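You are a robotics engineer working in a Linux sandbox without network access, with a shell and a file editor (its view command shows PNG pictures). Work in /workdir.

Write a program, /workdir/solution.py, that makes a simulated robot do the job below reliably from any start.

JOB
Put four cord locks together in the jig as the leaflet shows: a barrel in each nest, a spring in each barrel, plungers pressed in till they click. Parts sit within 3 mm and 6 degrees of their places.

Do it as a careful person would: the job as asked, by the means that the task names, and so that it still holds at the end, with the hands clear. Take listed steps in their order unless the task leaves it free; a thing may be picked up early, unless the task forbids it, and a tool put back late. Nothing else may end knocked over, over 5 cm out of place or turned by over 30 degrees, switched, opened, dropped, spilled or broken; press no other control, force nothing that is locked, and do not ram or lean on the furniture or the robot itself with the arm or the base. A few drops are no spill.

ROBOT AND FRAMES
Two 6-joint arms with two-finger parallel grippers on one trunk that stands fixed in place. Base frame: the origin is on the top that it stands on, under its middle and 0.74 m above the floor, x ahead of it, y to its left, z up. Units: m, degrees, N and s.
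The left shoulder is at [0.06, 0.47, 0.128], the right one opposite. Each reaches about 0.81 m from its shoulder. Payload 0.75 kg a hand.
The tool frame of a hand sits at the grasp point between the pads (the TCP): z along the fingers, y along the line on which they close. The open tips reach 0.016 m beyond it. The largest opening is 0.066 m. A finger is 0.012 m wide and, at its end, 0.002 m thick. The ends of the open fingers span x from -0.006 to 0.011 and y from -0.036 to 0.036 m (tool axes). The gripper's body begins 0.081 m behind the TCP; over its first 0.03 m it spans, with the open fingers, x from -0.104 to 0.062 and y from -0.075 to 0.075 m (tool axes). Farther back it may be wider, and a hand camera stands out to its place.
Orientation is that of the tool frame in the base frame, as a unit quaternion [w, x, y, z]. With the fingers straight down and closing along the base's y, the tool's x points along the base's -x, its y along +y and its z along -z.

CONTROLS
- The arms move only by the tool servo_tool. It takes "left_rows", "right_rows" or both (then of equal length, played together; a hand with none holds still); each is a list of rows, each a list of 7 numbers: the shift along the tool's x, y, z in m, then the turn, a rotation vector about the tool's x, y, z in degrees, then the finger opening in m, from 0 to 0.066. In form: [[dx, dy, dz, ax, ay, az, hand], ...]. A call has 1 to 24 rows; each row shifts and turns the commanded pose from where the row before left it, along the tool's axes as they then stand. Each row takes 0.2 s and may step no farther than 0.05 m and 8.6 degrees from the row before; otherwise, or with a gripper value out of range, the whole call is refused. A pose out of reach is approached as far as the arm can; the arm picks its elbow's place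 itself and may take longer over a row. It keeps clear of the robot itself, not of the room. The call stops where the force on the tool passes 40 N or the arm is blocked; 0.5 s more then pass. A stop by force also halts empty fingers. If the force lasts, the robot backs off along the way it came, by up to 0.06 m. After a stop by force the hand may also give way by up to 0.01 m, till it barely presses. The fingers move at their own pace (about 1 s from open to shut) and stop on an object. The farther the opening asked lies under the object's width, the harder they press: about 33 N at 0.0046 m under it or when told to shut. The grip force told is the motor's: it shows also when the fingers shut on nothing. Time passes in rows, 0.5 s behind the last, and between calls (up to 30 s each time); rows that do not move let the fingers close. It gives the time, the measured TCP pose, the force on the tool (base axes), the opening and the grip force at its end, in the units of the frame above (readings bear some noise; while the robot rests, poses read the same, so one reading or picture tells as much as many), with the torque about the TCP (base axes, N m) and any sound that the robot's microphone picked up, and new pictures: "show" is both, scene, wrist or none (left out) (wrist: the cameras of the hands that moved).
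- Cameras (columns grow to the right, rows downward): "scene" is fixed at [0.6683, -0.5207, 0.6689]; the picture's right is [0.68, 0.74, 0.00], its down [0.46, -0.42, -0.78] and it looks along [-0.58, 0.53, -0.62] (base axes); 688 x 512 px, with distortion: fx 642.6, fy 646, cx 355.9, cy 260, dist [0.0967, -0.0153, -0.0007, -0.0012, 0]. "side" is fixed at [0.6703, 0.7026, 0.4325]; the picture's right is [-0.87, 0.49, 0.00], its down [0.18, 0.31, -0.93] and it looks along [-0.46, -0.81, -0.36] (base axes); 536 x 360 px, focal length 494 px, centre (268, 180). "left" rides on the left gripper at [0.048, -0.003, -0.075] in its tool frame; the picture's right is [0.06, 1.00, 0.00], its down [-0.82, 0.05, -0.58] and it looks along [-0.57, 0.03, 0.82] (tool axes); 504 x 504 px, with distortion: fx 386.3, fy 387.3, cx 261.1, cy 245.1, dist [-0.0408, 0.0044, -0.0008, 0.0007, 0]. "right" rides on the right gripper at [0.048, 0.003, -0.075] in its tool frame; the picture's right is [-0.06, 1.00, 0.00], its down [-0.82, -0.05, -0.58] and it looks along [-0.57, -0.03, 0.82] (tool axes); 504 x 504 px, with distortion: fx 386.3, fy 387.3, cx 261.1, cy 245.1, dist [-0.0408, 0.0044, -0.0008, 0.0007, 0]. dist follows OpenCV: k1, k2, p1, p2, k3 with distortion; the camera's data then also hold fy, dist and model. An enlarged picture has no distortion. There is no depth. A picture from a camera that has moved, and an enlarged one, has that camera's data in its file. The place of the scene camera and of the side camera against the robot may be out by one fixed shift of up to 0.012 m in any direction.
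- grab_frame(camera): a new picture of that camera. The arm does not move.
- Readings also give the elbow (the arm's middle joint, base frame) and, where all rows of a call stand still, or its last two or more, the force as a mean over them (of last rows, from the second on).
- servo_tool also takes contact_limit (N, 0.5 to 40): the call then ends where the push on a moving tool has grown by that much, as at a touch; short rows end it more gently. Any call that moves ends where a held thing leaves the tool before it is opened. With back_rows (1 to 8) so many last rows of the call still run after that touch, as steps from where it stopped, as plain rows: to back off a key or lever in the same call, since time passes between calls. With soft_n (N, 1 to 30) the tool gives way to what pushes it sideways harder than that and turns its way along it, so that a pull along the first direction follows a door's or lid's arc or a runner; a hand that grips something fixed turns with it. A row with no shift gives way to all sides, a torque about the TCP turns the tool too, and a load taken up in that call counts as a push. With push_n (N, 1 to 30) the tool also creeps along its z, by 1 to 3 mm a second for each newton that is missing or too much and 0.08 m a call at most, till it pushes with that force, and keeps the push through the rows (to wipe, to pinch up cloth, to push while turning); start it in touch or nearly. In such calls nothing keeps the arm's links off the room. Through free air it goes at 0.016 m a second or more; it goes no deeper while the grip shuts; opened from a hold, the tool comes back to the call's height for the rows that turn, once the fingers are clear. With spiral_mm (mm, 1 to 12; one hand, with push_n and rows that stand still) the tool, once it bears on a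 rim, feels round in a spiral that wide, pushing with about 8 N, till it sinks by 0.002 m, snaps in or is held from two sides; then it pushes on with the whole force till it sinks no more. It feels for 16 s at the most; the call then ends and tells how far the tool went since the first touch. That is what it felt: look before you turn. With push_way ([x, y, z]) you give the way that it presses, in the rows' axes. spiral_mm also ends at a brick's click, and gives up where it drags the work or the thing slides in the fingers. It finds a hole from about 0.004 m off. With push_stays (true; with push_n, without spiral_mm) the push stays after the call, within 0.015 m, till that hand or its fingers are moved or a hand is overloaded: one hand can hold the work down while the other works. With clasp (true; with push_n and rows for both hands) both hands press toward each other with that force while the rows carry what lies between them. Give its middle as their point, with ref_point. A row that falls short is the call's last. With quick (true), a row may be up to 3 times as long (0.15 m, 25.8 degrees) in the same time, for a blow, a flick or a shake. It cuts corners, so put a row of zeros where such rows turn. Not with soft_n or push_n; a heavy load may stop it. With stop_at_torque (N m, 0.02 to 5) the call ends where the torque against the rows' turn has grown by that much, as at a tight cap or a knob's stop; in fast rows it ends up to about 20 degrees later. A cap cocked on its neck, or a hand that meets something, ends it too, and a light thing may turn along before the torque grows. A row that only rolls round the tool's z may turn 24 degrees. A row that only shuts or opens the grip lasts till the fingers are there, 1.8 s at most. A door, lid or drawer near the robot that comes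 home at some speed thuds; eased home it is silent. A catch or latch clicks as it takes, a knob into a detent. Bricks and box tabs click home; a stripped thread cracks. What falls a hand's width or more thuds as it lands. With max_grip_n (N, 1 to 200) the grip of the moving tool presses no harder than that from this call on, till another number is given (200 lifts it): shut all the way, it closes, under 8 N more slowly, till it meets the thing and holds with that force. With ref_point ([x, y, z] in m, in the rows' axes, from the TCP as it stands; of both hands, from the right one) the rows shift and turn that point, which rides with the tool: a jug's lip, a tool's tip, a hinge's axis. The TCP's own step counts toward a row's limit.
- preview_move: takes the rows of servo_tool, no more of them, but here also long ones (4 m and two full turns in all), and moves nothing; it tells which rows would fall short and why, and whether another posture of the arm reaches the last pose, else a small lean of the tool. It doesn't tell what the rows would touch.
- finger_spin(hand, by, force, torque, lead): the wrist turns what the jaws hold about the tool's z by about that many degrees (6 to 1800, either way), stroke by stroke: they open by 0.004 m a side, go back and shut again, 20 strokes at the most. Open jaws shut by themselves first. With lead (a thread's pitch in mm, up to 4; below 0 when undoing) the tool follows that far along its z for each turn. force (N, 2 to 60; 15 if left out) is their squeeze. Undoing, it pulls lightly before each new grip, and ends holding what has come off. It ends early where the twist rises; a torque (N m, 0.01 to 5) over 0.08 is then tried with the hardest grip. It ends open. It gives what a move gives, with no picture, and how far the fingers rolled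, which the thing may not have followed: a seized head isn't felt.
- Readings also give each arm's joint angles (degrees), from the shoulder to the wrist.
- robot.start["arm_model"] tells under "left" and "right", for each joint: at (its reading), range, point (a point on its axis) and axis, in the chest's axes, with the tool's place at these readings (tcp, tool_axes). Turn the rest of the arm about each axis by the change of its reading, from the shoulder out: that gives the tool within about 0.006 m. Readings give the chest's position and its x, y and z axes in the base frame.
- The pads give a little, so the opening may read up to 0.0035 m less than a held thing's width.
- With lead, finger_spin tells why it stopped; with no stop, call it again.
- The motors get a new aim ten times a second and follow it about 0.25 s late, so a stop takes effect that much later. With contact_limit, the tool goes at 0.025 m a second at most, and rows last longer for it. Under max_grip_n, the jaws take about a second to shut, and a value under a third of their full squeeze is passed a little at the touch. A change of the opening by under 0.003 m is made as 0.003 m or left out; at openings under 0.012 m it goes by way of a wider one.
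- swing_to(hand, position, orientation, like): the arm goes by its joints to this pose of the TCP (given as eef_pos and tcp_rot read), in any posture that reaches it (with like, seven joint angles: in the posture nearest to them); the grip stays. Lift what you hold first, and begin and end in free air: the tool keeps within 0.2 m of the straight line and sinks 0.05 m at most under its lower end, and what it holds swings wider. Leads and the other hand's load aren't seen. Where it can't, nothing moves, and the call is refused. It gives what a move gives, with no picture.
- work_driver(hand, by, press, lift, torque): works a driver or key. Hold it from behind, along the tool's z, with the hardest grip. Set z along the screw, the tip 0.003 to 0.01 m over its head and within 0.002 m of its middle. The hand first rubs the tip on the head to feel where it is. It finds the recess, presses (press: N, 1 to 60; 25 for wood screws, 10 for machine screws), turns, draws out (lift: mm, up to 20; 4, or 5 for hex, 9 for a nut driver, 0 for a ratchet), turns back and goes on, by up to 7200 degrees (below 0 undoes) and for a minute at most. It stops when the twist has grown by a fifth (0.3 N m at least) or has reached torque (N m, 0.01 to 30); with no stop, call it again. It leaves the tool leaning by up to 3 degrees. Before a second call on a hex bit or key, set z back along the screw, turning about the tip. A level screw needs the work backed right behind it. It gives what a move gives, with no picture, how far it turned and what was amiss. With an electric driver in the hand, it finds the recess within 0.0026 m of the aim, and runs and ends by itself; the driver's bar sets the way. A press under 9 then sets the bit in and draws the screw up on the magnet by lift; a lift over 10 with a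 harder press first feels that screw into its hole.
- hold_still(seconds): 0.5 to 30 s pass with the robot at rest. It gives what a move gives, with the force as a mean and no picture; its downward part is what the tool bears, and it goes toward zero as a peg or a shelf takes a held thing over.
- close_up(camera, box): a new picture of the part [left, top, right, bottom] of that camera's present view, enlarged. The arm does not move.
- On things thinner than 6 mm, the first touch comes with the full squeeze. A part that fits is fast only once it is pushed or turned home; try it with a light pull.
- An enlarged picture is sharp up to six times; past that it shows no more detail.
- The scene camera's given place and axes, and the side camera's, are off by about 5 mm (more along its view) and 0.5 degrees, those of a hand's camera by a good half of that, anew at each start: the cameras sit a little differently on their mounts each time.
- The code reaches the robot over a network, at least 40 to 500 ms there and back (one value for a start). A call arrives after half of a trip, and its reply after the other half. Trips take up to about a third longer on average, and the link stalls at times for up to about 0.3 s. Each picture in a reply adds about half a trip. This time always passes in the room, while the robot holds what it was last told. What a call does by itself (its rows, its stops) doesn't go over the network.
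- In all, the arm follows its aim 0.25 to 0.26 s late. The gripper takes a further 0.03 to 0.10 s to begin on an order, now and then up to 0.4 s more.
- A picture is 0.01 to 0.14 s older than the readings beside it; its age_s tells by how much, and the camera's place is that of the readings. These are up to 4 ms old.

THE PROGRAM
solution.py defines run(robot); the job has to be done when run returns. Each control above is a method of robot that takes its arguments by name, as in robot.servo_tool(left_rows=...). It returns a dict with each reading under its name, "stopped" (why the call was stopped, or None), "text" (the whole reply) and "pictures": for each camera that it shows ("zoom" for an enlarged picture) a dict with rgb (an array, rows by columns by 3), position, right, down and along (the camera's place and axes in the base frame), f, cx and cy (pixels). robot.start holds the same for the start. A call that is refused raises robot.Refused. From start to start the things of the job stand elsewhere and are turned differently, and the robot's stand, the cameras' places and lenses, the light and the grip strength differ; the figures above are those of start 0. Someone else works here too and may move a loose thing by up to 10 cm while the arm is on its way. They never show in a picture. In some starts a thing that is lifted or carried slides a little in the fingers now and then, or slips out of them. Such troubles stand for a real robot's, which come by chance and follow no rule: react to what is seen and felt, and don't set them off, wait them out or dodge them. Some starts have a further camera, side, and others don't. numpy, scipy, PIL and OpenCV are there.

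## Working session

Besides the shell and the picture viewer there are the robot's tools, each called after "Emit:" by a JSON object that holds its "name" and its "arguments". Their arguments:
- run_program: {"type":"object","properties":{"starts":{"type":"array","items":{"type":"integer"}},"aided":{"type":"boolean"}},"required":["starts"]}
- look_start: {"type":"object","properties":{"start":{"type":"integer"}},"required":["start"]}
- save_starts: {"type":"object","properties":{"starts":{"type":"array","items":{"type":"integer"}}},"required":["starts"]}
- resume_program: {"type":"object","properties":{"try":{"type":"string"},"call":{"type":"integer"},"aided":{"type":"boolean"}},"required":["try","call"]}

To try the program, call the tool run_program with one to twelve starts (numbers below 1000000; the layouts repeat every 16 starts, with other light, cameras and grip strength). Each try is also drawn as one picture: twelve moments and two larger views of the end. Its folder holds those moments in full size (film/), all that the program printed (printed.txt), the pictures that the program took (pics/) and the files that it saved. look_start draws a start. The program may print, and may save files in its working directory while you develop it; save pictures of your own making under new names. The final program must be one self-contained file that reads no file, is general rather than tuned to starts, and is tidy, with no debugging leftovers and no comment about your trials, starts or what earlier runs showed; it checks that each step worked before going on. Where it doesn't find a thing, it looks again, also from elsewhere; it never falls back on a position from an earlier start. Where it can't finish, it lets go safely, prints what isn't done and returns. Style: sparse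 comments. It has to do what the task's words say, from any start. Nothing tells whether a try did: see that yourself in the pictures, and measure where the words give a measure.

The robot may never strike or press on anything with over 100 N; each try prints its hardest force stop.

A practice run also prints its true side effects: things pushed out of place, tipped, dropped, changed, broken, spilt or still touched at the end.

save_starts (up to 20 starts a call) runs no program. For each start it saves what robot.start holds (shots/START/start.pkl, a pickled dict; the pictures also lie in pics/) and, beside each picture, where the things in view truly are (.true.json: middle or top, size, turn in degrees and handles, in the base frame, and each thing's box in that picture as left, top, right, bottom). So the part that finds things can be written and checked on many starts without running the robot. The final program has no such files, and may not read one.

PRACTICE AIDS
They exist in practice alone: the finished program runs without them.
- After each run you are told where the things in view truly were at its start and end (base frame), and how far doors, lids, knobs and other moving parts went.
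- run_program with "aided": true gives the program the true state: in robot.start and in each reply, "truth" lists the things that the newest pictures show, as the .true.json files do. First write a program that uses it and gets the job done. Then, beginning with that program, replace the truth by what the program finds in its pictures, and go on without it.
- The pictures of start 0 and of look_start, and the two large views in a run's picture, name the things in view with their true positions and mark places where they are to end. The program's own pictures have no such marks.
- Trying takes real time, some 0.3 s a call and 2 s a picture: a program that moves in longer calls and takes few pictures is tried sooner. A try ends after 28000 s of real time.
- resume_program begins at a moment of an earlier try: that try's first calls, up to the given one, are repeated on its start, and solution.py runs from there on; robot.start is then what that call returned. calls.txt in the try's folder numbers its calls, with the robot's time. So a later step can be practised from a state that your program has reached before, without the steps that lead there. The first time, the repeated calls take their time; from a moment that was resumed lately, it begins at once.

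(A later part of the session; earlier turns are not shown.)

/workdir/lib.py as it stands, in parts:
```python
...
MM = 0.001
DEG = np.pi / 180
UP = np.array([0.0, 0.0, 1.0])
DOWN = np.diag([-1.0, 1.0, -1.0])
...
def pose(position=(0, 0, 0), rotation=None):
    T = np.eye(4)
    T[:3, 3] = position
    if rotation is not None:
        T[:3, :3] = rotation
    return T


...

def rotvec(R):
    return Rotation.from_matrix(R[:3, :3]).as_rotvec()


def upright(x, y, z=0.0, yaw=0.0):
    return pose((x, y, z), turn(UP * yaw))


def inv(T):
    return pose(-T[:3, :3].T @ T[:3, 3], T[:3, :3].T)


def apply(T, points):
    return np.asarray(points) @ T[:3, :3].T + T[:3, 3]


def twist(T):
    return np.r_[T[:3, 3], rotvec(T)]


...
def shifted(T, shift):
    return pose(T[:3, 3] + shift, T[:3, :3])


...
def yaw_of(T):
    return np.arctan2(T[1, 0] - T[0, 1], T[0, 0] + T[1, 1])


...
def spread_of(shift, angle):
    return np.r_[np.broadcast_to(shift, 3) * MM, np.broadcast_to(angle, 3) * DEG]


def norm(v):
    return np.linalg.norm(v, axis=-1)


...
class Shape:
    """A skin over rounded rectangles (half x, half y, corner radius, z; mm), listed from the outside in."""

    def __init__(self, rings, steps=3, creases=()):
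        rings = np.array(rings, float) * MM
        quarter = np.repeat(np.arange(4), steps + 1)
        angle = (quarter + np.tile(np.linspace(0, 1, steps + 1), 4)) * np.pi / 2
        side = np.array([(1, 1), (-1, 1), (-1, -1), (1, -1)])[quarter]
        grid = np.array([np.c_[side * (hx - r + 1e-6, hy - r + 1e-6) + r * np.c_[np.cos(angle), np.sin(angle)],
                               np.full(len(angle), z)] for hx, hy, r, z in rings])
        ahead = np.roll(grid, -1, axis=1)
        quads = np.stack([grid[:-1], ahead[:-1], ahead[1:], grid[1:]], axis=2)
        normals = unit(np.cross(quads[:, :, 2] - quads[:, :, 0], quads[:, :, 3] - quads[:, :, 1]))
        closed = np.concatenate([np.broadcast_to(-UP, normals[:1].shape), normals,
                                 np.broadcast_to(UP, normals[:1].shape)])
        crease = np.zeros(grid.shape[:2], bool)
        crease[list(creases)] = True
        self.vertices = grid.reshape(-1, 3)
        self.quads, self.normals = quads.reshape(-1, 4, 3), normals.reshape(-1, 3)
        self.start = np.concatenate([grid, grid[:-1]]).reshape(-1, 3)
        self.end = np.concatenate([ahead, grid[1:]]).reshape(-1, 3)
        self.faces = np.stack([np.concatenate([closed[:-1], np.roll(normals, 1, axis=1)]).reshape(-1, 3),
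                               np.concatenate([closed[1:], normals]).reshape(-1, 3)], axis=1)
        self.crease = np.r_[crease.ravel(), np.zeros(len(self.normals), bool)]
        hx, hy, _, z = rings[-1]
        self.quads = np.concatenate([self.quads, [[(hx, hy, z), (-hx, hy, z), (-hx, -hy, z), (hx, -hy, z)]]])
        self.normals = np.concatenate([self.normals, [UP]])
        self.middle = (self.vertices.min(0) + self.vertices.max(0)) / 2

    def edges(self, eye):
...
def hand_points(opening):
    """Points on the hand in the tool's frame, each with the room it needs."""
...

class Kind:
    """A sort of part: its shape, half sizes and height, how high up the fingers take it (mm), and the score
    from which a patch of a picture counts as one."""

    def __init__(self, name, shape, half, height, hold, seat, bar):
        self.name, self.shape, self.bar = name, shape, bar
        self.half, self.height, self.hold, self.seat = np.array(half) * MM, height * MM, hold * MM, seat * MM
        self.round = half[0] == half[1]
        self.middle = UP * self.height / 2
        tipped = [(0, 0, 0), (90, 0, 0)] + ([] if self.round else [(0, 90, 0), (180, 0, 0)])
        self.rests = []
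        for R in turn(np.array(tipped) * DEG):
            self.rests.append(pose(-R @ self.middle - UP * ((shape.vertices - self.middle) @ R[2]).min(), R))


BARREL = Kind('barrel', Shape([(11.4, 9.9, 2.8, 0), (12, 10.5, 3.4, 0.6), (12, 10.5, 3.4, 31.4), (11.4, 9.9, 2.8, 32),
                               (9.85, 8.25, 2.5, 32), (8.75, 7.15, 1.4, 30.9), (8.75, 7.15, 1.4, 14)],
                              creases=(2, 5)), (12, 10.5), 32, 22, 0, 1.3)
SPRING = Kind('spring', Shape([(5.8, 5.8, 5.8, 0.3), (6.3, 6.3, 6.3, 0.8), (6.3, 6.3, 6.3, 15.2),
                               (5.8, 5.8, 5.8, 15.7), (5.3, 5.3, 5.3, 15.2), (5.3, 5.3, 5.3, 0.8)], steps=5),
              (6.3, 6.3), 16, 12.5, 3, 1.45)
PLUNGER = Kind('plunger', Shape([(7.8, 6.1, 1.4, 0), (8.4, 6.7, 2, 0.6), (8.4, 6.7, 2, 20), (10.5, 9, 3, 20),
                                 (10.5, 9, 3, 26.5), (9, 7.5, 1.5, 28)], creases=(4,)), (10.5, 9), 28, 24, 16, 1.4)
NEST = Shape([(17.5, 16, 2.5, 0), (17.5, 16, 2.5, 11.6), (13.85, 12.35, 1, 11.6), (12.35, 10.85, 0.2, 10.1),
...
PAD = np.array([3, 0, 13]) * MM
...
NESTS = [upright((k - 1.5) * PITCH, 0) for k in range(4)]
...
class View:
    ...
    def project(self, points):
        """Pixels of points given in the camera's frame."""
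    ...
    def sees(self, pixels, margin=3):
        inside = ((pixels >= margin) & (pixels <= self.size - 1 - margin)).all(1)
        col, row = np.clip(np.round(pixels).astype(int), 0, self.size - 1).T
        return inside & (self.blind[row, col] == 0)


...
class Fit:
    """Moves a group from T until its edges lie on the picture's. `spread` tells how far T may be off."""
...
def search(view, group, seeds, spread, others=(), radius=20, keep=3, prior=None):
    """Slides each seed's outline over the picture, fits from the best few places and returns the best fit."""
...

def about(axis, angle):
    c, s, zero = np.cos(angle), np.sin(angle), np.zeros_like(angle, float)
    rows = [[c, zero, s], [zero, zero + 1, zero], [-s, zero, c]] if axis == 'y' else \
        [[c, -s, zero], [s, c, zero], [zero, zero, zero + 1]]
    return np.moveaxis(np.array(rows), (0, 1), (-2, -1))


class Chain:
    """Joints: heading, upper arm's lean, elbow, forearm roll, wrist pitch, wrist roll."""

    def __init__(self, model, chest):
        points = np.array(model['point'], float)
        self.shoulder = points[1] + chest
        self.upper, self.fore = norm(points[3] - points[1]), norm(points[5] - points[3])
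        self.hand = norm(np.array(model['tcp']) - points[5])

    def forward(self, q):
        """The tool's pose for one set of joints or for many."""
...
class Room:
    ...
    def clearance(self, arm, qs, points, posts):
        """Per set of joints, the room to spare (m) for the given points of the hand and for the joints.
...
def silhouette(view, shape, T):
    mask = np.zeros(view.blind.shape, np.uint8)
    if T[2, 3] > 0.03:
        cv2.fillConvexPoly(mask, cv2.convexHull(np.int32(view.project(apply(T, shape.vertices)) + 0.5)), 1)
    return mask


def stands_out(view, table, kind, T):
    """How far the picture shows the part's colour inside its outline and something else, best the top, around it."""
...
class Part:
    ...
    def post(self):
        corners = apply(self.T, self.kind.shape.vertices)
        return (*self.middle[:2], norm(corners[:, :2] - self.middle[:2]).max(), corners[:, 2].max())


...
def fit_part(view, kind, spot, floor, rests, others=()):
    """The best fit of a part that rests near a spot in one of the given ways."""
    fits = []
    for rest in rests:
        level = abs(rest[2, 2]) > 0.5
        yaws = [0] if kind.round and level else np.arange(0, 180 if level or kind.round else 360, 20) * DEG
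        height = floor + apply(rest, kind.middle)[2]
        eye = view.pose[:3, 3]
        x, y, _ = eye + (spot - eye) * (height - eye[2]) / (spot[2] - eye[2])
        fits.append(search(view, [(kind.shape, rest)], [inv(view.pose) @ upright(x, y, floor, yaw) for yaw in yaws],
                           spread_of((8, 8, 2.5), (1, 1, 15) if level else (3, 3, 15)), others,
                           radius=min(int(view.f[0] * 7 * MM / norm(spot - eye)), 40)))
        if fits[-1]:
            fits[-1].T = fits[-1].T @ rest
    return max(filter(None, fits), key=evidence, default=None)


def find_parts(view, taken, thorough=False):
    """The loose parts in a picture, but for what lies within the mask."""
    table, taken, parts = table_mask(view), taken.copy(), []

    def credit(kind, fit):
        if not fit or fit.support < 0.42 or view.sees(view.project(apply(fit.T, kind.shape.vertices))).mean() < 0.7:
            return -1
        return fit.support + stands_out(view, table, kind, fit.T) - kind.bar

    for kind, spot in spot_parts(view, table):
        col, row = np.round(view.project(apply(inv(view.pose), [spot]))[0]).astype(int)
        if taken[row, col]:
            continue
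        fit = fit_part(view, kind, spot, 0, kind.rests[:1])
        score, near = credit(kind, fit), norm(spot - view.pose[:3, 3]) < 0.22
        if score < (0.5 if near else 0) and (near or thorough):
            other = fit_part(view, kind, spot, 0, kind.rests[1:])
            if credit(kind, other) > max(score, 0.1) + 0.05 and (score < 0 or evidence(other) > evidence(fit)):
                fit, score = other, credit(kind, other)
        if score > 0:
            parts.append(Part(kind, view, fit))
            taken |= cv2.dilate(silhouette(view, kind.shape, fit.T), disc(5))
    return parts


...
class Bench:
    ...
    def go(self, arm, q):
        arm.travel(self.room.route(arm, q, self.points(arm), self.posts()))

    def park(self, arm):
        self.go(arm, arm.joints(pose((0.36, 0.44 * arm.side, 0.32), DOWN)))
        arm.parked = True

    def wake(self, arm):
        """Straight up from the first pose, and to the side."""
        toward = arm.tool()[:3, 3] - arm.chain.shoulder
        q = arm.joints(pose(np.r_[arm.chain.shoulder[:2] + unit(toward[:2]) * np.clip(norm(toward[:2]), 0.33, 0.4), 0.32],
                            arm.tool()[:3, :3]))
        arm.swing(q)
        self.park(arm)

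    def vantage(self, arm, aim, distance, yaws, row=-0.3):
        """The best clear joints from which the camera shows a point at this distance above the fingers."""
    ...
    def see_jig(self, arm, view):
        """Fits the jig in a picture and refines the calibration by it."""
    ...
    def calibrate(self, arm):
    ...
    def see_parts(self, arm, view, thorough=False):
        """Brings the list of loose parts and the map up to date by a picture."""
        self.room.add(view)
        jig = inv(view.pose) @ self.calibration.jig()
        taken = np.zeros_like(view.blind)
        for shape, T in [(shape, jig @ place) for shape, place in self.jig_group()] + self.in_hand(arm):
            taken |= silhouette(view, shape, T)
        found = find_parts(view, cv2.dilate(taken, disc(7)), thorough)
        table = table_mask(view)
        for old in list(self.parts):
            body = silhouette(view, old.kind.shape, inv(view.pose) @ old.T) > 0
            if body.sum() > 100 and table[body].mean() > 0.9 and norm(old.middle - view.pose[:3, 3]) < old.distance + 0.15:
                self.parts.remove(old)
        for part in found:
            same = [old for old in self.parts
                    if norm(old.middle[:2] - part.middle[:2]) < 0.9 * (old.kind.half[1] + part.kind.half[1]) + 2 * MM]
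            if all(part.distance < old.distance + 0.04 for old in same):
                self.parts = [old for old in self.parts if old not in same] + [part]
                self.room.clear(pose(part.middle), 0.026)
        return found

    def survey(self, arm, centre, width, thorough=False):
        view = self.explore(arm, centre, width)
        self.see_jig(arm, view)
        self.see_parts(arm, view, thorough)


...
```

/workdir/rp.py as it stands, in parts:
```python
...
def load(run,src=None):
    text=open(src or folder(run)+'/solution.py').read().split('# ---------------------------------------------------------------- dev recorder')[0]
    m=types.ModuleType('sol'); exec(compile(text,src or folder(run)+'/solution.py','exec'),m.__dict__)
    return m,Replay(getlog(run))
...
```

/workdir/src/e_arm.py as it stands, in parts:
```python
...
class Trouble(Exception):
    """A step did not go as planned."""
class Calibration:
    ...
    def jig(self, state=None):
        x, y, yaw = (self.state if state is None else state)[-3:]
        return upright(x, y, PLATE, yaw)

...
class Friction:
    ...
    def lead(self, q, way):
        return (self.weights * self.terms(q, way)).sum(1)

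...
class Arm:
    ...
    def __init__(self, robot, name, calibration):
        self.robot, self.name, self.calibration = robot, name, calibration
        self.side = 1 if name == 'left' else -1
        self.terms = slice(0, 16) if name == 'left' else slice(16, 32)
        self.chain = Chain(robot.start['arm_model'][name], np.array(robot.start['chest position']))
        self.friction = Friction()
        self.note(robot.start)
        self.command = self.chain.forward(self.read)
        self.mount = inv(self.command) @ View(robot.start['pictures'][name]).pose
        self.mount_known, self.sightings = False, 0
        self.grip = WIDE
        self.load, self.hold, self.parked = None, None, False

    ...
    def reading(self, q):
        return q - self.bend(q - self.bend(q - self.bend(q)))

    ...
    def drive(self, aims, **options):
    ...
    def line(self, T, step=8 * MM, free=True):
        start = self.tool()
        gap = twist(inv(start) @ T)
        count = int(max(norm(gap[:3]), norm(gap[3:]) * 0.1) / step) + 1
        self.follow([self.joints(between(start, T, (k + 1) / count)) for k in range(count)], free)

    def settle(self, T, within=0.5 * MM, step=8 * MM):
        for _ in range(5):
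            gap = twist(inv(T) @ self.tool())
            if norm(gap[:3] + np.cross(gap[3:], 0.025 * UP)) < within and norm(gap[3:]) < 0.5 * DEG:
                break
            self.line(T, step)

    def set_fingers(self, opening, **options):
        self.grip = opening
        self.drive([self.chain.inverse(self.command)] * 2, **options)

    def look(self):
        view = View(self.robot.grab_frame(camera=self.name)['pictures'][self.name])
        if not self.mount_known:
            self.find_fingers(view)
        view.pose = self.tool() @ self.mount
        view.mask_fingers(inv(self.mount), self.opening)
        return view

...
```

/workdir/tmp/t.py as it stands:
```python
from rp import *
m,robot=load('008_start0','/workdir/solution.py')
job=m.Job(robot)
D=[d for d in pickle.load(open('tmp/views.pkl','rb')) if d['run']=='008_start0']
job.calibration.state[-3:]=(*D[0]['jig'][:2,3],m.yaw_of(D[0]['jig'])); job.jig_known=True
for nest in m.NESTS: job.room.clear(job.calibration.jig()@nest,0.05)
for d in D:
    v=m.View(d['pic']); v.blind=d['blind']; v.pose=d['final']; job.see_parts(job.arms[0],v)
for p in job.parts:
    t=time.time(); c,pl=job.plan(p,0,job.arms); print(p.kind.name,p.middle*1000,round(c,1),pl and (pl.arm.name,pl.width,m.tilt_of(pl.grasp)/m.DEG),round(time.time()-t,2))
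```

View /workdir/tmp/o.png

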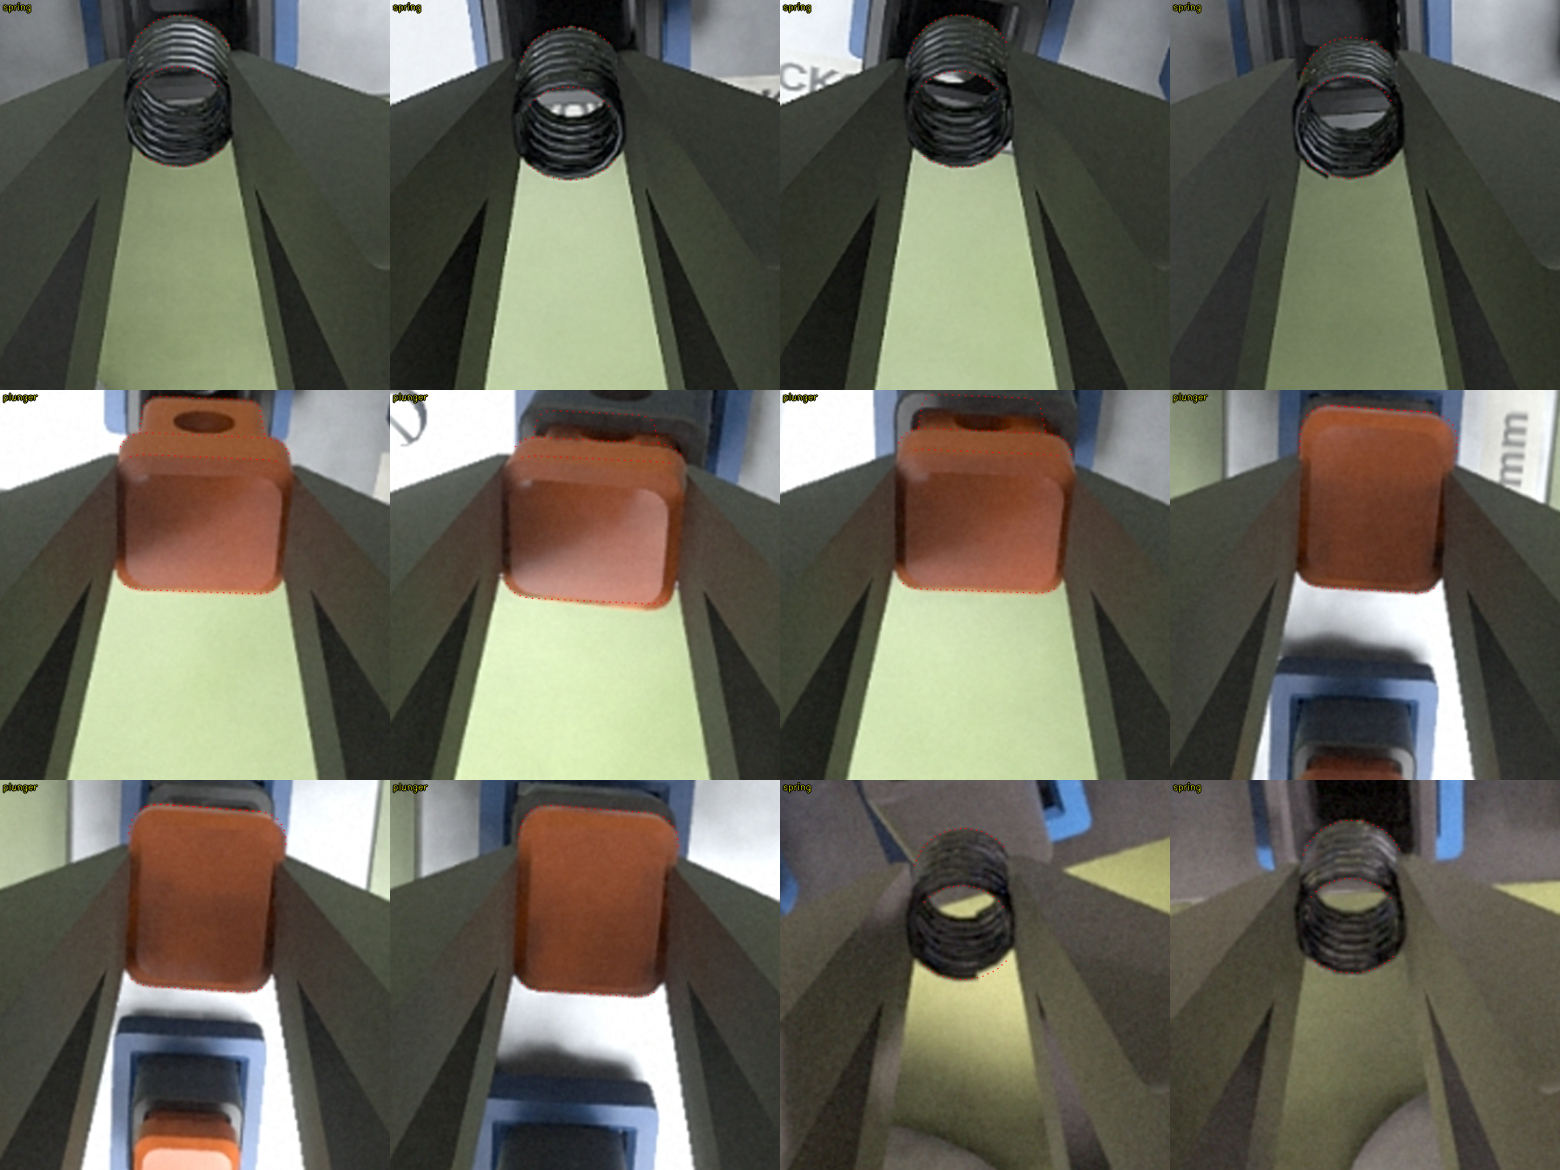

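```bash
cd /workdir && python3 - <<'E'
s=open('src/b_shape.py').read()
s=s.replace('''    """A skin over rounded rectangles (half x, half y, corner radius, z; mm), listed from the outside in."""

    def __init__(self, rings, steps=3, creases=()):''','''    """A skin over rounded rectangles (half x, half y, corner radius, z; mm), listed from the outside in.
    A cord hole (half y, z, radius) shows as a circle on both long sides."""

    def __init__(self, rings, steps=3, creases=(), hole=None):''')
s=s.replace('''        hx, hy, _, z = rings[-1]
''','''        for sign in (1, -1) if hole else ():
            circle = (about('y', np.arange(12) * np.pi / 6) @ UP * hole[2] + (0, sign * hole[0], hole[1])) * MM
            self.start, self.end = np.r_[self.start, circle], np.r_[self.end, np.roll(circle, 1, axis=0)]
            self.faces = np.r_[self.faces, np.tile((0, sign, 0), (12, 2, 1))]
            self.crease = np.r_[self.crease, np.ones(12, bool)]
        hx, hy, _, z = rings[-1]
''')
s=s.replace("creases=(2, 5)), (12","creases=(2, 5), hole=(10.5, 24.75, 4.05)), (12").replace("creases=(4,)), (10.5, 9), 28, 24, 16,","creases=(4,), hole=(6.7, 9.75, 4)),\n               (10.5, 9), 28, 24, 19,")
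s=s.replace("        self.middle = (self.vertices.min(0) + self.vertices.max(0)) / 2\n","")
open('src/b_shape.py','w').write(s)

s=open('src/d_kin.py').read()
a=s.index('def about('); b=s.index('class Chain')
ab=s[a:b]; open('src/d_kin.py','w').write(s[:a]+s[b:])
s=open('src/a_geom.py').read()
s=s.replace('def rotvec(R):',ab+'def rotvec(R):'); open('src/a_geom.py','w').write(s)

s=open('src/g_parts.py').read()
s=s.replace('''        fits.append(search(view, [(kind.shape, rest)], [inv(view.pose) @ upright(x, y, floor, yaw) for yaw in yaws],
                           spread_of((8, 8, 2.5), (1, 1, 15) if level else (3, 3, 15)), others,
                           radius=min(int(view.f[0] * 7 * MM / norm(spot - eye)), 40)))
        if fits[-1]:
            fits[-1].T = fits[-1].T @ rest
    return max(filter(None, fits), key=evidence, default=None)
''','''        group, spread = [(kind.shape, rest)], spread_of((8, 8, 2.5), (1, 1, 15) if level else (3, 3, 15))
        best = search(view, group, [inv(view.pose) @ upright(x, y, floor, yaw) for yaw in yaws], spread, others,
                      radius=min(int(view.f[0] * 7 * MM / norm(spot - eye)), 40))
        if best is None:
            continue
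        rivals = [best]
        if level and not kind.round:
            seen = view.pose @ best.T
            across = upright(*seen[:2, 3], floor, yaw_of(seen) + np.pi / 2)
            rivals.append(Fit(view, group, inv(view.pose) @ across, spread, others))
        for fit in rivals:
            fit.T = fit.T @ rest
        fits += rivals
    return max(fits, key=evidence, default=None)
''')
s=s.replace("if score < (0.5 if near else 0) and (near or thorough):","if (score < 0 and (near or thorough)) or (near and thorough):")
open('src/g_parts.py','w').write(s)

s=open('src/h_job.py').read()
s=s.replace('''            body = silhouette(view, old.kind.shape, inv(view.pose) @ old.T) > 0
            if body.sum() > 100 and table[body].mean() > 0.9 and norm(old.middle - view.pose[:3, 3]) < old.distance + 0.15:
                self.parts.remove(old)
''','''            T = inv(view.pose) @ old.T
            if 0.05 < T[2, 3] < old.distance + 0.1 and view.sees(view.project(apply(T, old.kind.shape.vertices))).all() \\
                    and table[silhouette(view, old.kind.shape, T) > 0].mean() > 0.9 \\
                    and stands_out(view, table, old.kind, T) < 0.25:
                self.parts.remove(old)
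''')
open('src/h_job.py','w').write(s)

s=open('src/e_arm.py').read()
a=s.index('    def settle('); b=s.index('    def set_fingers')
s=s[:a]+'''    def lower(self, T, step=2.5 * MM, give=6 * MM):
        """Goes straight down to a pose in steps, each of which also takes out the sideways error. What a step
        falls short by turns into a vertical push, until that reaches `give`. Returns the height that is left."""
        def joints(height):
            return self.joints(shifted(T, UP * height))

        height = self.tool()[2, 3] - T[2, 3]
        ahead = max(height - step, 0)
        moves = joints(ahead) - self.q
        aim = self.reading(joints(ahead))
        aim = aim + self.friction.lead(aim, np.sign(moves) * (np.abs(moves) > self.STILL))
        levers = (self.chain.forward(self.q + np.eye(6) * 1e-4)[:, 2, 3] - self.chain.forward(self.q)[2, 3]) / 1e-4
        push, owed = -levers * self.SOFT / (levers ** 2 @ self.SOFT), 0.0
        for _ in range(int((height + give) / step) + 8):
            self.drive([aim] * 2)
            height = self.tool()[2, 3] - T[2, 3]
            error = joints(height) - self.q
            note('   lower', round(height / MM, 1), round(owed / MM, 1), twist(inv(T) @ self.tool())[[0, 1, 3, 4, 5]] / spread_of(1, 1)[1:][[0, 1, 2, 3, 4]], self.force, self.heard())
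            short, owed = height - ahead, owed + height - ahead
            if height < 0.7 * MM or owed > give or self.heard() or self.force[2] > 32:
                break
            aim = aim + joints(max(height - step, 0)) - joints(ahead) + push * short + 0.7 * error
            ahead = max(height - step, 0)
        return height

    def heard(self):
        return 'heard:' in self.reply['text'] and self.reply['text'].split('heard:')[1].split('\\n')[0].strip()

    def relax(self):
        self.drive([self.read + self.friction.lead(self.read, np.zeros(6))] * 2)

    def rise(self, height):
        self.line(shifted(self.tool(), UP * height), free=False)

'''+s[b:]
s=s.replace("    PACE = ","    SOFT = np.array([1, 1, 1, 4, 4, 4])\n    PACE = ",1)
open('src/e_arm.py','w').write(s)
E
cat > src/i_work.py <<'E'


# ---------------------------------------------------------------- the job

def grasps(kind, standing):
    """Tool poses in a part's frame, each with the width between the fingers."""
    tilts = np.array([0, 8, 16, 24, 32, 40] if standing else [35, 45, 55, 125, 135, 145]) * DEG
    for heading in np.arange(0, 360, 15 if kind.round else 90) * DEG:
        for tilt in np.unique([tilts, -tilts]):
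            R = about('z', heading) @ DOWN @ about('y', tilt)
            spot = UP * kind.hold - R @ (PAD if standing else PAD + 2 * MM * UP)
            yield pose(spot, R), 2 * kind.half[int(abs(np.cos(heading)) > 0.5)]


def tilt_of(tools):
    return np.arccos(np.clip(-tools[..., 2, 2], -1, 1))


class Plan:
    """How to take a part: the arm, the tool's pose in the part's frame and the grip's width."""

    def __init__(self, cost, arm=None, part=None, grasp=None, width=None):
        self.cost, self.arm, self.part, self.grasp, self.width = cost, arm, part, grasp, width


class Job(Bench):
    HOVER, SLACK, SQUEEZE = 45 * MM, 12 * MM, 1.25 * MM

    # ------------------------------------------------------------ planning

    def effort(self, arm, tools, width, skip):
        """What it costs to work at each tool pose, coming from above; endless where there is no room."""
        cost, some = np.full(len(tools), np.inf), tilt_of(tools) < 58 * DEG
        if some.any():
            points, posts = hand_points(width + self.SLACK), self.posts(skip)
            lifted = [tools[some] + pose(UP * lift) - np.eye(4) for lift in (0, 0.015, self.HOVER)]
            room = np.min([self.room.clearance(arm, arm.joints(T), points, posts) for T in lifted], axis=0)
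            cost[some] = np.where(room > 0, 6 * np.clip(1 - room / (6 * MM), 0, 1) ** 2, np.inf)
        return cost + (tilt_of(tools) / (16 * DEG)) ** 2

    def to_nest(self, arm, kind, holds, width, number):
        """Turns of the part about the nest's axis, and for each the cost of putting it in with each hold."""
        nest = self.calibration.jig() @ NESTS[number]
        spins = [upright(0, 0, 0, yaw) for yaw in np.arange(0, 360, 90 if kind.round else 180) * DEG]
        costs = []
        for spin in spins:
            tools = shifted(nest @ spin, UP * kind.release) @ holds
            across, over = 1 - (tools[:, :3, 1] @ nest[:3, 0]) ** 2, np.maximum(tools[:, 2, 0], 0)
            costs.append(np.where(tilt_of(tools) < 42 * DEG,
                                  self.effort(arm, tools, width, number) + 2 * across + 4 * over, np.inf))
        return spins, np.array(costs)

    def plan(self, part, number, arms):
        best, options = Plan(np.inf), list(grasps(part.kind, part.standing))
        for arm, width in itertools.product(arms, sorted({width for _, width in options})):
            holds = np.array([grasp for grasp, other in options if other == width])
            tools = part.T @ holds
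            cost = self.effort(arm, tools, width, part) + np.abs((arm.joints(tools) - arm.q) / arm.PACE).max(1) / 30 \
                + self.to_nest(arm, part.kind, holds, width, number)[1].min(0)
            if cost.min() < best.cost:
                best = Plan(cost.min(), arm, part, holds[cost.argmin()], width)
        return best

    # ------------------------------------------------------------ taking

    def use(self, arm):
        for other in self.arms:
            if other is not arm and not other.parked:
                self.park(other)
        arm.parked = False

    def approach(self, plan, number):
        """Hovers over the part until a close look agrees with the plan."""
        arm, kind = plan.arm, plan.part.kind
        self.use(arm)
        for _ in range(4):
            old = plan.part
            if abs(arm.grip - plan.width - self.SLACK) > MM:
                arm.set_fingers(plan.width + self.SLACK)
            self.go(arm, arm.joints(shifted(old.T @ plan.grasp, UP * self.HOVER)))
            near = [part for part in self.see_parts(arm, self.look(arm))
                    if part.kind is kind and norm(part.middle - old.middle) < 0.025]
            if not near:
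                self.parts = [part for part in self.parts if part is not old]
                raise Trouble('the %s is not where it was seen' % kind.name)
            plan = self.plan(min(near, key=lambda part: norm(part.middle - old.middle)), number, [arm])
            if not plan.arm:
                raise Trouble('no room to take the %s' % kind.name)
            gap = twist(inv(shifted(plan.part.T @ plan.grasp, UP * self.HOVER)) @ arm.tool())
            if norm(gap[:3]) < 15 * MM and norm(gap[3:]) < 20 * DEG and abs(arm.grip - plan.width - self.SLACK) < MM:
                return plan
        raise Trouble('the hand did not get over the %s' % kind.name)

    def pick(self, plan):
        arm, part, kind = plan.arm, plan.part, plan.part.kind
        tool = part.T @ plan.grasp
        arm.line(shifted(tool, UP * (part.post()[3] - tool[2, 3] + 30 * MM)))
        if arm.lower(tool, step=4 * MM) > 2 * MM:
            raise Trouble('the fingers did not get down round the %s' % kind.name)
        arm.relax()
        hold = inv(arm.tool()) @ part.T
        arm.set_fingers(0)
        self.parts = [other for other in self.parts if other is not part]
        note('grip', kind.name, arm.opening, plan.width, tilt_of(tool) / DEG, twist(hold @ plan.grasp) / spread_of(1, 1))
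        widths = 2 * kind.half
        width = widths[np.abs(widths - self.SQUEEZE - arm.opening).argmin()]
        if abs(width - self.SQUEEZE - arm.opening) > 1.6 * MM:
            arm.set_fingers(plan.width + self.SLACK)
            raise Trouble('the grip missed the %s' % kind.name)
        # The fingers square the part up; their gap tells whether it was seen a quarter turn off.
        planned = inv(plan.grasp) @ upright(0, 0, 0, 0 if width == plan.width else np.pi / 2)
        arm.load, arm.width = kind, width
        arm.hold = shifted(planned, (apply(hold, UP * kind.hold) - apply(planned, UP * kind.hold)) * (1, 0, 1))
        arm.rise(self.HOVER)

    def see_load(self, arm, view):
        """Finds how the part sits between the fingers: as it was taken, unless it has clearly slid."""
        pad = inv(arm.mount) @ pose(PAD)
        group = [(arm.load.shape, pose(-PAD) @ arm.hold)]
        seeds = [pad @ pose((0, 0, slide), about('y', tilt)) for slide in (0, 4 * MM)
                 for tilt in np.array([0, -8, 8, -16, 16]) * DEG]
        fit = Fit(view, group, pad, spread_of((1.5, 0.7, 1.5), (0.7, 0.8, 0.7)))
        slid = search(view, group, seeds, spread_of((4, 0.7, 4), (1, 10, 1)), radius=25, prior=pad)
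        note('   load', fit.support, twist(inv(pad) @ fit.T) / spread_of(1, 1), slid.support, twist(inv(pad) @ slid.T) / spread_of(1, 1))
        if slid and slid.support > fit.support + 0.05:
            fit = slid
        if fit.support < 0.35:
            raise Trouble('the %s is not seen in the hand' % arm.load.name)
        arm.hold = arm.mount @ fit.T @ group[0][1]

    # ------------------------------------------------------------ putting in

    def see_nest(self, arm, view, number):
        fit = self.see_jig(arm, view)
        if not fit:
            raise Trouble('the jig is not seen')
        return view.pose @ fit.T @ NESTS[number]

    def let_go(self, arm):
        arm.relax()
        arm.set_fingers(arm.width + self.SLACK)
        arm.load = None

    def insert(self, arm, number):
        kind = arm.load
        spins, costs = self.to_nest(arm, kind, inv(arm.hold)[None], arm.width, number)
        spin, nest = spins[costs.argmin()], self.calibration.jig() @ NESTS[number]

        def at(height):
            return shifted(nest @ spin, UP * height) @ inv(arm.hold)

        self.go(arm, arm.joints(at(kind.rim + 18 * MM)))
        for _ in range(3):
            view = self.look(arm)
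            self.see_load(arm, view)
            nest = self.see_nest(arm, view, number)
            gap = twist(inv(at(kind.rim + 16 * MM)) @ arm.tool())
            arm.line(at(kind.rim + 11 * MM))
            if norm(gap[:3]) < 8 * MM and norm(gap[3:]) < 4 * DEG:
                break
        height = kind.release + arm.lower(at(kind.release))
        note('insert', kind.name, number, height / MM, tilt_of(arm.tool()) / DEG)
        if height > kind.rim - 3.5 * MM:
            raise Trouble('the %s did not go in' % kind.name)
        if kind is PLUNGER and not arm.heard():
            arm.lower(at(kind.seat - 10 * MM), step=3 * MM, give=45 * MM)
            note('pressed', arm.heard())
        self.let_go(arm)
        arm.rise(30 * MM)
        view = self.look(arm)
        nest = self.see_nest(arm, view, number)
        self.filled[number].append(kind)
        if kind is SPRING:
            self.go(arm, self.vantage(arm, apply(nest, UP * 0.02), 0.13, [yaw_of(arm.tool() @ pose(rotation=DOWN))], -0.5))
            self.look(arm)

    def recover(self):
        for arm in self.arms:
            if arm.load and arm.opening < arm.width - 4 * MM:
                note('lost', arm.load.name)
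                arm.load = None
            if not arm.parked and arm.tool()[2, 3] < 0.08:
                arm.rise(30 * MM)

    def fill(self, kind, number):
        for attempt in range(10):
            try:
                if not any(arm.load for arm in self.arms):
                    plans = [self.plan(part, number, self.arms) for part in self.parts if part.kind is kind]
                    note('fill', kind.name, number, np.array([plan.cost for plan in plans]))
                    plan = min(plans + [Plan(np.inf)], key=lambda plan: plan.cost)
                    if not plan.arm:
                        for arm in self.arms:
                            self.use(arm)
                            self.survey(arm, (0.13, 0.2 * arm.side), 0.3, attempt > 2)
                        continue
                    self.pick(self.approach(plan, number))
                return self.insert(next(arm for arm in self.arms if arm.load), number)
            except Trouble as trouble:
                note('TROUBLE', trouble)
                self.recover()
        raise Trouble('no %s could be put into nest %d' % (kind.name, number + 1))

    def work(self):
        for arm in self.arms:
            self.wake(arm)
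        for arm in self.arms:
            self.use(arm)
            self.calibrate(arm)
            for _ in range(4):
                self.survey(arm, (0.13, 0.2 * arm.side), 0.25)
        for kind, number in itertools.product((BARREL, SPRING, PLUNGER), range(len(NESTS))):
            self.fill(kind, number)
        for arm in self.arms:
            self.park(arm)


def note(*words):
    with open('notes.txt', 'a') as file, np.printoptions(precision=2, suppress=True):
        print(*[round(float(w), 4) if isinstance(w, float) else w for w in words], file=file)


def run(robot):
    Job(robot).work()
E
python3 - <<'E'
s=open('/workdir/src/b_shape.py').read()
a=s.index('class Kind:'); b=s.index('        self.round = ')
s=s[:a]+'''class Kind:
    """A sort of part. In mm: its half sizes, its height, how high up the fingers take it, and above the jig's plate
    the rim that it enters, its foot when it is let go and its foot at the end. `bar` is the score from which a
    patch of a picture counts as one."""

    def __init__(self, name, shape, half, height, hold, rim, release, seat, bar):
        self.name, self.shape, self.bar, self.half = name, shape, bar, np.array(half) * MM
        self.height, self.hold, self.rim, self.release, self.seat = np.array([height, hold, rim, release, seat]) * MM
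'''+s[b:]
s=s.replace("(12, 10.5), 32, 22, 0, 1.3)","\n              half=(12, 10.5), height=32, hold=22, rim=11.6, release=0.5, seat=0, bar=1.3)").replace(", \n",",\n")
s=s.replace("(6.3, 6.3), 16, 12.5, 3, 1.45)","half=(6.3, 6.3), height=16, hold=13, rim=32, release=24.5, seat=3, bar=1.45)")
s=s.replace("(10.5, 9), 28, 24, 19, 1.4)","half=(10.5, 9), height=28, hold=24, rim=32, release=21.5, seat=19, bar=1.4)")
open('/workdir/src/b_shape.py','w').write(s)
s=open('/workdir/src/e_arm.py').read()
s=s.replace("self.load, self.hold, self.parked = None, None, False","self.load, self.hold, self.width, self.parked = None, None, None, False")
open('/workdir/src/e_arm.py','w').write(s)
E
./build.sh; sed -i 's/c,pl=job.plan(p,0,job.arms)/pl=job.plan(p,0,job.arms); c=pl.cost/' tmp/t.py; ./py tmp/t.py; ./py -c "
import lib as m
print((m.DOWN@m.about('y',0.3))[2,0])"
```

```text
1265 lib.py
plunger [ 41.22 201.64  14.46] 0.6 ('left', np.float64(0.021), np.float64(0.0)) 0.08
plunger [183.49 210.29  14.41] 0.6 ('left', np.float64(0.021), np.float64(0.0)) 0.08
plunger [157.72 300.55  14.25] 5.5 ('left', np.float64(0.021), np.float64(24.000000000000004)) 0.09
plunger [238.34 204.48  13.81] 0.6 ('left', np.float64(0.021), np.float64(0.0)) 0.09
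spring [189.82 -97.59   6.7 ] 0.2 ('left', np.float64(0.0126), np.float64(0.0)) 0.57
spring [ -12.13 -147.93    7.49] 0.5 ('right', np.float64(0.0126), np.float64(0.0)) 0.54
spring [  45.7  -157.32    7.55] 0.4 ('right', np.float64(0.0126), np.float64(0.0)) 0.56
spring [  97.78 -211.71    7.56] 0.4 ('right', np.float64(0.0126), np.float64(0.0)) 0.56
barrel [ 290.22 -235.87   15.81] 0.8 ('right', np.float64(0.024), np.float64(0.0)) 0.07
barrel [ 138.39 -251.95   14.95] 2.4 ('right', np.float64(0.024), np.float64(15.999999999999993)) 0.08
barrel [ 277.92 -178.05   16.  ] 0.2 ('right', np.float64(0.024), np.float64(0.0)) 0.08
barrel [ 241.66 -125.12   14.86] 0.2 ('right', np.float64(0.024), np.float64(0.0)) 0.08
0.29552020666133955
```

Emit:
{"name": "run_program", "arguments": {"starts": [0,1,2,11,14,5], "aided": true}}

```text
start 0: the program ran to its end; ended at 792 s after 554 calls; force stops 1, the hardest at 43 N; side effects: none; picture: runs/011_start0/film.png
truly, at the start (base frame, m): cord lock barrel middle [0.288, -0.237, 0.016], turned 109.0 degrees; steel spring middle [-0.015, -0.148, 0.008], turned 99.0 degrees; cord lock barrel middle [0.276, -0.179, 0.016], turned 135.0 degrees; steel spring middle [0.188, -0.098, 0.008], turned 99.0 degrees; cord lock barrel middle [0.136, -0.252, 0.016], turned 48.0 degrees; steel spring middle [0.043, -0.157, 0.008], turned 91.0 degrees; cord lock barrel middle [0.24, -0.125, 0.016], turned 111.0 degrees; steel spring middle [0.095, -0.213, 0.008], turned 61.0 degrees; cord lock plunger middle [0.238, 0.206, 0.014], turned 92.0 degrees; cord lock plunger middle [0.041, 0.203, 0.014], turned 71.0 degrees; cord lock plunger middle [0.183, 0.211, 0.014], turned 86.0 degrees; cord lock plunger middle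 [0.157, 0.299, 0.014], turned 94.0 degrees
truly, at the end (base frame, m): cord lock barrel middle [0.126, 0.038, 0.026], turned 90.0 degrees; cord lock barrel middle [0.126, -0.018, 0.026], turned 90.0 degrees; steel spring middle [0.126, -0.074, 0.021], turned -149.0 degrees; cord lock barrel middle [0.126, 0.094, 0.026], turned 90.0 degrees; cord lock barrel middle [0.126, -0.074, 0.026], turned 90.0 degrees; steel spring middle [0.126, 0.094, 0.021], turned 159.0 degrees; cord lock plunger middle [0.126, -0.074, 0.043], turned 91.0 degrees; cord lock plunger middle [0.126, 0.038, 0.043], turned 91.0 degrees; cord lock plunger middle [0.077, -0.062, 0.008], turned 41.0 degrees; cord lock plunger middle [0.126, 0.094, 0.043], turned 92.0 degrees

start 1: the program ran to its end; ended at 536 s after 215 calls; force stops 0; side effects: none; picture: runs/011_start1/film.png
truly, at the start (base frame, m): cord lock barrel middle [-0.001, 0.338, 0.016], turned -119.0 degrees; cord lock barrel middle [-0.018, 0.244, 0.016], turned -91.0 degrees; steel spring middle [0.253, 0.102, 0.008], turned -75.0 degrees; cord lock barrel middle [0.031, 0.188, 0.016], turned -95.0 degrees; steel spring middle [0.208, 0.333, 0.008], turned -79.0 degrees; cord lock barrel middle [0.086, 0.277, 0.016], turned -112.0 degrees; steel spring middle [0.264, 0.177, 0.008], turned -97.0 degrees; cord lock plunger middle [-0.002, -0.17, 0.014], turned -114.0 degrees; cord lock plunger middle [0.178, -0.098, 0.014], turned -92.0 degrees; cord lock plunger middle [0.276, -0.145, 0.014], turned -88.0 degrees; cord lock plunger middle [0.041, -0.09, 0.014], turned -58.0 degrees; shock cord reel middle [0.5, -0.43, 0.043], turned 30.0 degrees; shock cord reel middle [0.52, -0.31, 0.043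], turned 154.0 degrees; leaflet middle [0.447, 0.153, 0.133], turned -79.0 degrees
truly, at the end (base frame, m): cord lock barrel middle [-0.001, 0.338, 0.016], turned -119.0 degrees; steel spring middle [0.056, 0.329, 0.008], turned -99.0 degrees; cord lock barrel middle [0.124, 0.012, 0.026], turned 90.0 degrees; steel spring middle [0.253, 0.102, 0.008], turned -75.0 degrees; cord lock barrel middle [0.124, -0.044, 0.026], turned -90.0 degrees; steel spring middle [0.208, 0.333, 0.008], turned -79.0 degrees; cord lock barrel middle [0.124, 0.068, 0.026], turned -90.0 degrees; steel spring middle [0.264, 0.177, 0.008], turned -97.0 degrees; cord lock plunger middle [-0.002, -0.17, 0.014], turned -114.0 degrees; cord lock plunger middle [0.178, -0.098, 0.014], turned -92.0 degrees; cord lock plunger middle [0.276, -0.145, 0.014], turned -88.0 degrees; cord lock plunger middle [0.041, -0.09, 0.014], turned -58.0 degrees; shock cord reel middle [0.5, -0.43, 0.043], turned 30.0 degrees; shock cord reel middle [0.52, -0.31, 0.043], turned 154.0 degrees
Traceback (most recent call last):
  File "solution.py", line 1286, in run
    try: _run(r)
         ~~~~^^^
  File "solution.py", line 1265, in run
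    Job(robot).work()
    ~~~~~~~~~~~~~~~^^
  File "solution.py", line 1254, in work
    self.fill(kind, number)
    ~~~~~~~~~^^^^^^^^^^^^^^
  File "solution.py", line 1243, in fill
    raise Trouble('no %s could be put into nest %d' % (kind.name, number + 1))
<run_path>.Trouble: no barrel could be put into nest 4

start 2: the program ran to its end; ended at 1042 s after 524 calls; force stops 0; side effects: none; picture: runs/011_start2/film.png
truly, at the start (base frame, m): cord lock barrel middle [-0.006, 0.318, 0.016], turned -109.0 degrees; steel spring middle [0.101, 0.315, 0.008], turned -78.0 degrees; cord lock barrel middle [-0.028, 0.149, 0.016], turned -60.0 degrees; steel spring middle [0.053, 0.137, 0.008], turned -58.0 degrees; cord lock barrel middle [0.043, 0.29, 0.016], turned -78.0 degrees; steel spring middle [0.195, 0.199, 0.008], turned -68.0 degrees; cord lock barrel middle [0.057, 0.23, 0.016], turned -106.0 degrees; steel spring middle [0.207, 0.294, 0.008], turned -87.0 degrees; cord lock plunger middle [-0.043, -0.066, 0.014], turned -126.0 degrees; cord lock plunger middle [0.05, -0.129, 0.014], turned -91.0 degrees; cord lock plunger middle [0.237, -0.164, 0.014], turned -71.0 degrees; cord lock plunger middle [0.163, -0.184, 0.014], turned -82.0 degrees; shock cord reel middle [0.5, -0.43, 0.043], turned 30.0 degrees; shock cord reel middle [0.52, -0.31, 0.043], turned 154.0 degrees; leaflet middle [0.389, 0.012, 0.133], turned -86.0 degrees
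truly, at the end (base frame, m): cord lock barrel middle [0.124, 0.124, 0.026], turned 90.0 degrees; cord lock barrel middle [0.124, -0.044, 0.026], turned -90.0 degrees; cord lock barrel middle [0.124, 0.068, 0.026], turned 90.0 degrees; cord lock barrel middle [0.124, 0.012, 0.026], turned -90.0 degrees; cord lock plunger middle [-0.043, -0.066, 0.014], turned -126.0 degrees; cord lock plunger middle [0.124, 0.012, 0.043], turned -90.0 degrees; cord lock plunger middle [0.124, -0.044, 0.043], turned -89.0 degrees; cord lock plunger middle [0.124, 0.068, 0.043], turned -89.0 degrees; leaflet middle [0.387, 0.009, 0.133], turned -87.0 degrees; shock cord reel middle [0.52, -0.31, 0.043], turned 154.0 degrees; shock cord reel middle [0.5, -0.43, 0.043], turned 30.0 degrees
Traceback (most recent call last):
  File "solution.py", line 1286, in run
    try: _run(r)
         ~~~~^^^
  File "solution.py", line 1265, in run
    Job(robot).work()
    ~~~~~~~~~~~~~~~^^
  File "solution.py", line 1254, in work
    self.fill(kind, number)
    ~~~~~~~~~^^^^^^^^^^^^^^
  File "solution.py", line 1243, in fill
    raise Trouble('no %s could be put into nest %d' % (kind.name, number + 1))
<run_path>.Trouble: no plunger could be put into nest 4

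start 11: the program ran to its end; ended at 824 s after 471 calls; force stops 0; side effects: none; picture: runs/011_start11/film.png
truly, at the start (base frame, m): cord lock barrel middle [0.268, -0.228, 0.016], turned 61.0 degrees; steel spring middle [0.065, -0.149, 0.008], turned 65.0 degrees; cord lock barrel middle [0.21, -0.094, 0.016], turned 120.0 degrees; steel spring middle [0.07, -0.191, 0.008], turned 64.0 degrees; cord lock barrel middle [0.147, -0.271, 0.016], turned 87.0 degrees; steel spring middle [-0.01, -0.144, 0.008], turned 66.0 degrees; cord lock barrel middle [0.045, -0.099, 0.016], turned 97.0 degrees; steel spring middle [-0.026, -0.071, 0.008], turned 107.0 degrees; cord lock plunger middle [0.061, 0.232, 0.014], turned 70.0 degrees; cord lock plunger middle [0.227, 0.159, 0.014], turned 117.0 degrees; cord lock plunger middle [-0.004, 0.131, 0.014], turned 71.0 degrees; cord lock plunger middle [0.226, 0.264, 0.014], turned 100.0 degrees
truly, at the end (base frame, m): cord lock barrel middle [0.126, -0.074, 0.026], turned 90.0 degrees; cord lock barrel middle [0.126, -0.018, 0.026], turned 90.0 degrees; cord lock barrel middle [0.126, 0.094, 0.026], turned 90.0 degrees; cord lock barrel middle [0.126, 0.038, 0.026], turned 90.0 degrees; cord lock plunger middle [0.126, 0.094, 0.043], turned 91.0 degrees; cord lock plunger middle [0.126, -0.018, 0.043], turned 91.0 degrees; cord lock plunger middle [0.126, 0.038, 0.043], turned 91.0 degrees; cord lock plunger middle [0.126, -0.074, 0.043], turned 90.0 degrees

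start 14: the program ran to its end; ended at 790 s after 485 calls; force stops 0; side effects: none; picture: runs/011_start14/film.png
truly, at the start (base frame, m): cord lock barrel middle [0.199, -0.107, 0.016], turned 91.0 degrees; steel spring middle [-0.02, -0.238, 0.008], turned 105.0 degrees; cord lock barrel middle [0.3, -0.146, 0.016], turned 110.0 degrees; steel spring middle [0.014, -0.109, 0.008], turned 91.0 degrees; cord lock barrel middle [0.138, -0.232, 0.016], turned 110.0 degrees; steel spring middle [0.055, -0.111, 0.008], turned 79.0 degrees; cord lock barrel middle [0.186, -0.199, 0.016], turned 61.0 degrees; steel spring middle [0.091, -0.251, 0.008], turned 85.0 degrees; cord lock plunger middle [0.052, 0.124, 0.014], turned 111.0 degrees; cord lock plunger middle [0.143, 0.314, 0.014], turned 105.0 degrees; cord lock plunger middle [0.014, 0.079, 0.014], turned 111.0 degrees; cord lock plunger middle [0.21, 0.212, 0.014], turned 123.0 degrees
truly, at the end (base frame, m): cord lock barrel middle [0.126, -0.018, 0.026], turned 90.0 degrees; steel spring middle [0.127, 0.093, 0.021], turned -132.0 degrees; cord lock barrel middle [0.126, 0.038, 0.026], turned -90.0 degrees; steel spring middle [0.126, -0.074, 0.021], turned -81.0 degrees; cord lock barrel middle [0.126, 0.094, 0.026], turned 90.0 degrees; steel spring middle [0.127, -0.018, 0.021], turned 76.0 degrees; cord lock barrel middle [0.126, -0.074, 0.026], turned 90.0 degrees; steel spring middle [0.126, 0.038, 0.021], turned -154.0 degrees; cord lock plunger middle [0.126, -0.018, 0.043], turned 91.0 degrees; cord lock plunger middle [0.126, 0.094, 0.043], turned 90.0 degrees; cord lock plunger middle [0.126, 0.038, 0.043], turned 90.0 degrees; cord lock plunger middle [0.126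, -0.074, 0.043], turned 91.0 degrees

start 5: the program ran to its end; ended at 542 s after 216 calls; force stops 0; side effects: none; picture: runs/011_start5/film.png
truly, at the start (base frame, m): cord lock barrel middle [0.14, 0.339, 0.016], turned -92.0 degrees; steel spring middle [0.039, 0.234, 0.008], turned -116.0 degrees; cord lock barrel middle [0.016, 0.165, 0.016], turned -106.0 degrees; cord lock barrel middle [-0.005, 0.29, 0.016], turned -74.0 degrees; steel spring middle [0.152, 0.266, 0.008], turned -122.0 degrees; cord lock barrel middle [0.108, 0.24, 0.016], turned -87.0 degrees; steel spring middle [0.12, 0.295, 0.008], turned -111.0 degrees; cord lock plunger middle [0.028, -0.147, 0.014], turned -101.0 degrees; cord lock plunger middle [0.097, -0.197, 0.014], turned -110.0 degrees; cord lock plunger middle [0.089, -0.144, 0.014], turned -69.0 degrees; cord lock plunger middle [0.118, -0.241, 0.014], turned -51.0 degrees; shock cord reel middle [0.5, -0.43, 0.043], turned 30.0 degrees; shock cord reel middle [0.52, -0.31, 0.043], turned 154.0 degrees; leaflet middle [0.328, -0.008, 0.133], turned -92.0 degrees
truly, at the end (base frame, m): cord lock barrel middle [0.14, 0.339, 0.016], turned -92.0 degrees; steel spring middle [0.039, 0.234, 0.008], turned -116.0 degrees; cord lock barrel middle [0.124, -0.044, 0.026], turned -90.0 degrees; cord lock barrel middle [-0.005, 0.29, 0.016], turned -74.0 degrees; steel spring middle [0.152, 0.266, 0.008], turned -122.0 degrees; cord lock barrel middle [0.124, 0.012, 0.026], turned -90.0 degrees; steel spring middle [0.12, 0.295, 0.008], turned -111.0 degrees; cord lock plunger middle [0.028, -0.147, 0.014], turned -101.0 degrees; cord lock plunger middle [0.097, -0.197, 0.014], turned -110.0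 degrees; cord lock plunger middle [0.089, -0.144, 0.014], turned -69.0 degrees; cord lock plunger middle [0.118, -0.241, 0.014], turned -51.0 degrees; shock cord reel middle [0.5, -0.43, 0.043], turned 30.0 degrees; shock cord reel middle [0.52, -0.31, 0.043], turned 154.0 degrees; leaflet middle [0.321, 0.012, 0.133], turned -94.0 degrees
Traceback (most recent call last):
  File "solution.py", line 1286, in run
    try: _run(r)
         ~~~~^^^
  File "solution.py", line 1265, in run
    Job(robot).work()
    ~~~~~~~~~~~~~~~^^
  File "solution.py", line 1254, in work
    self.fill(kind, number)
    ~~~~~~~~~^^^^^^^^^^^^^^
  File "solution.py", line 1243, in fill
    raise Trouble('no %s could be put into nest %d' % (kind.name, number + 1))
<run_path>.Trouble: no barrel could be put into nest 3
```

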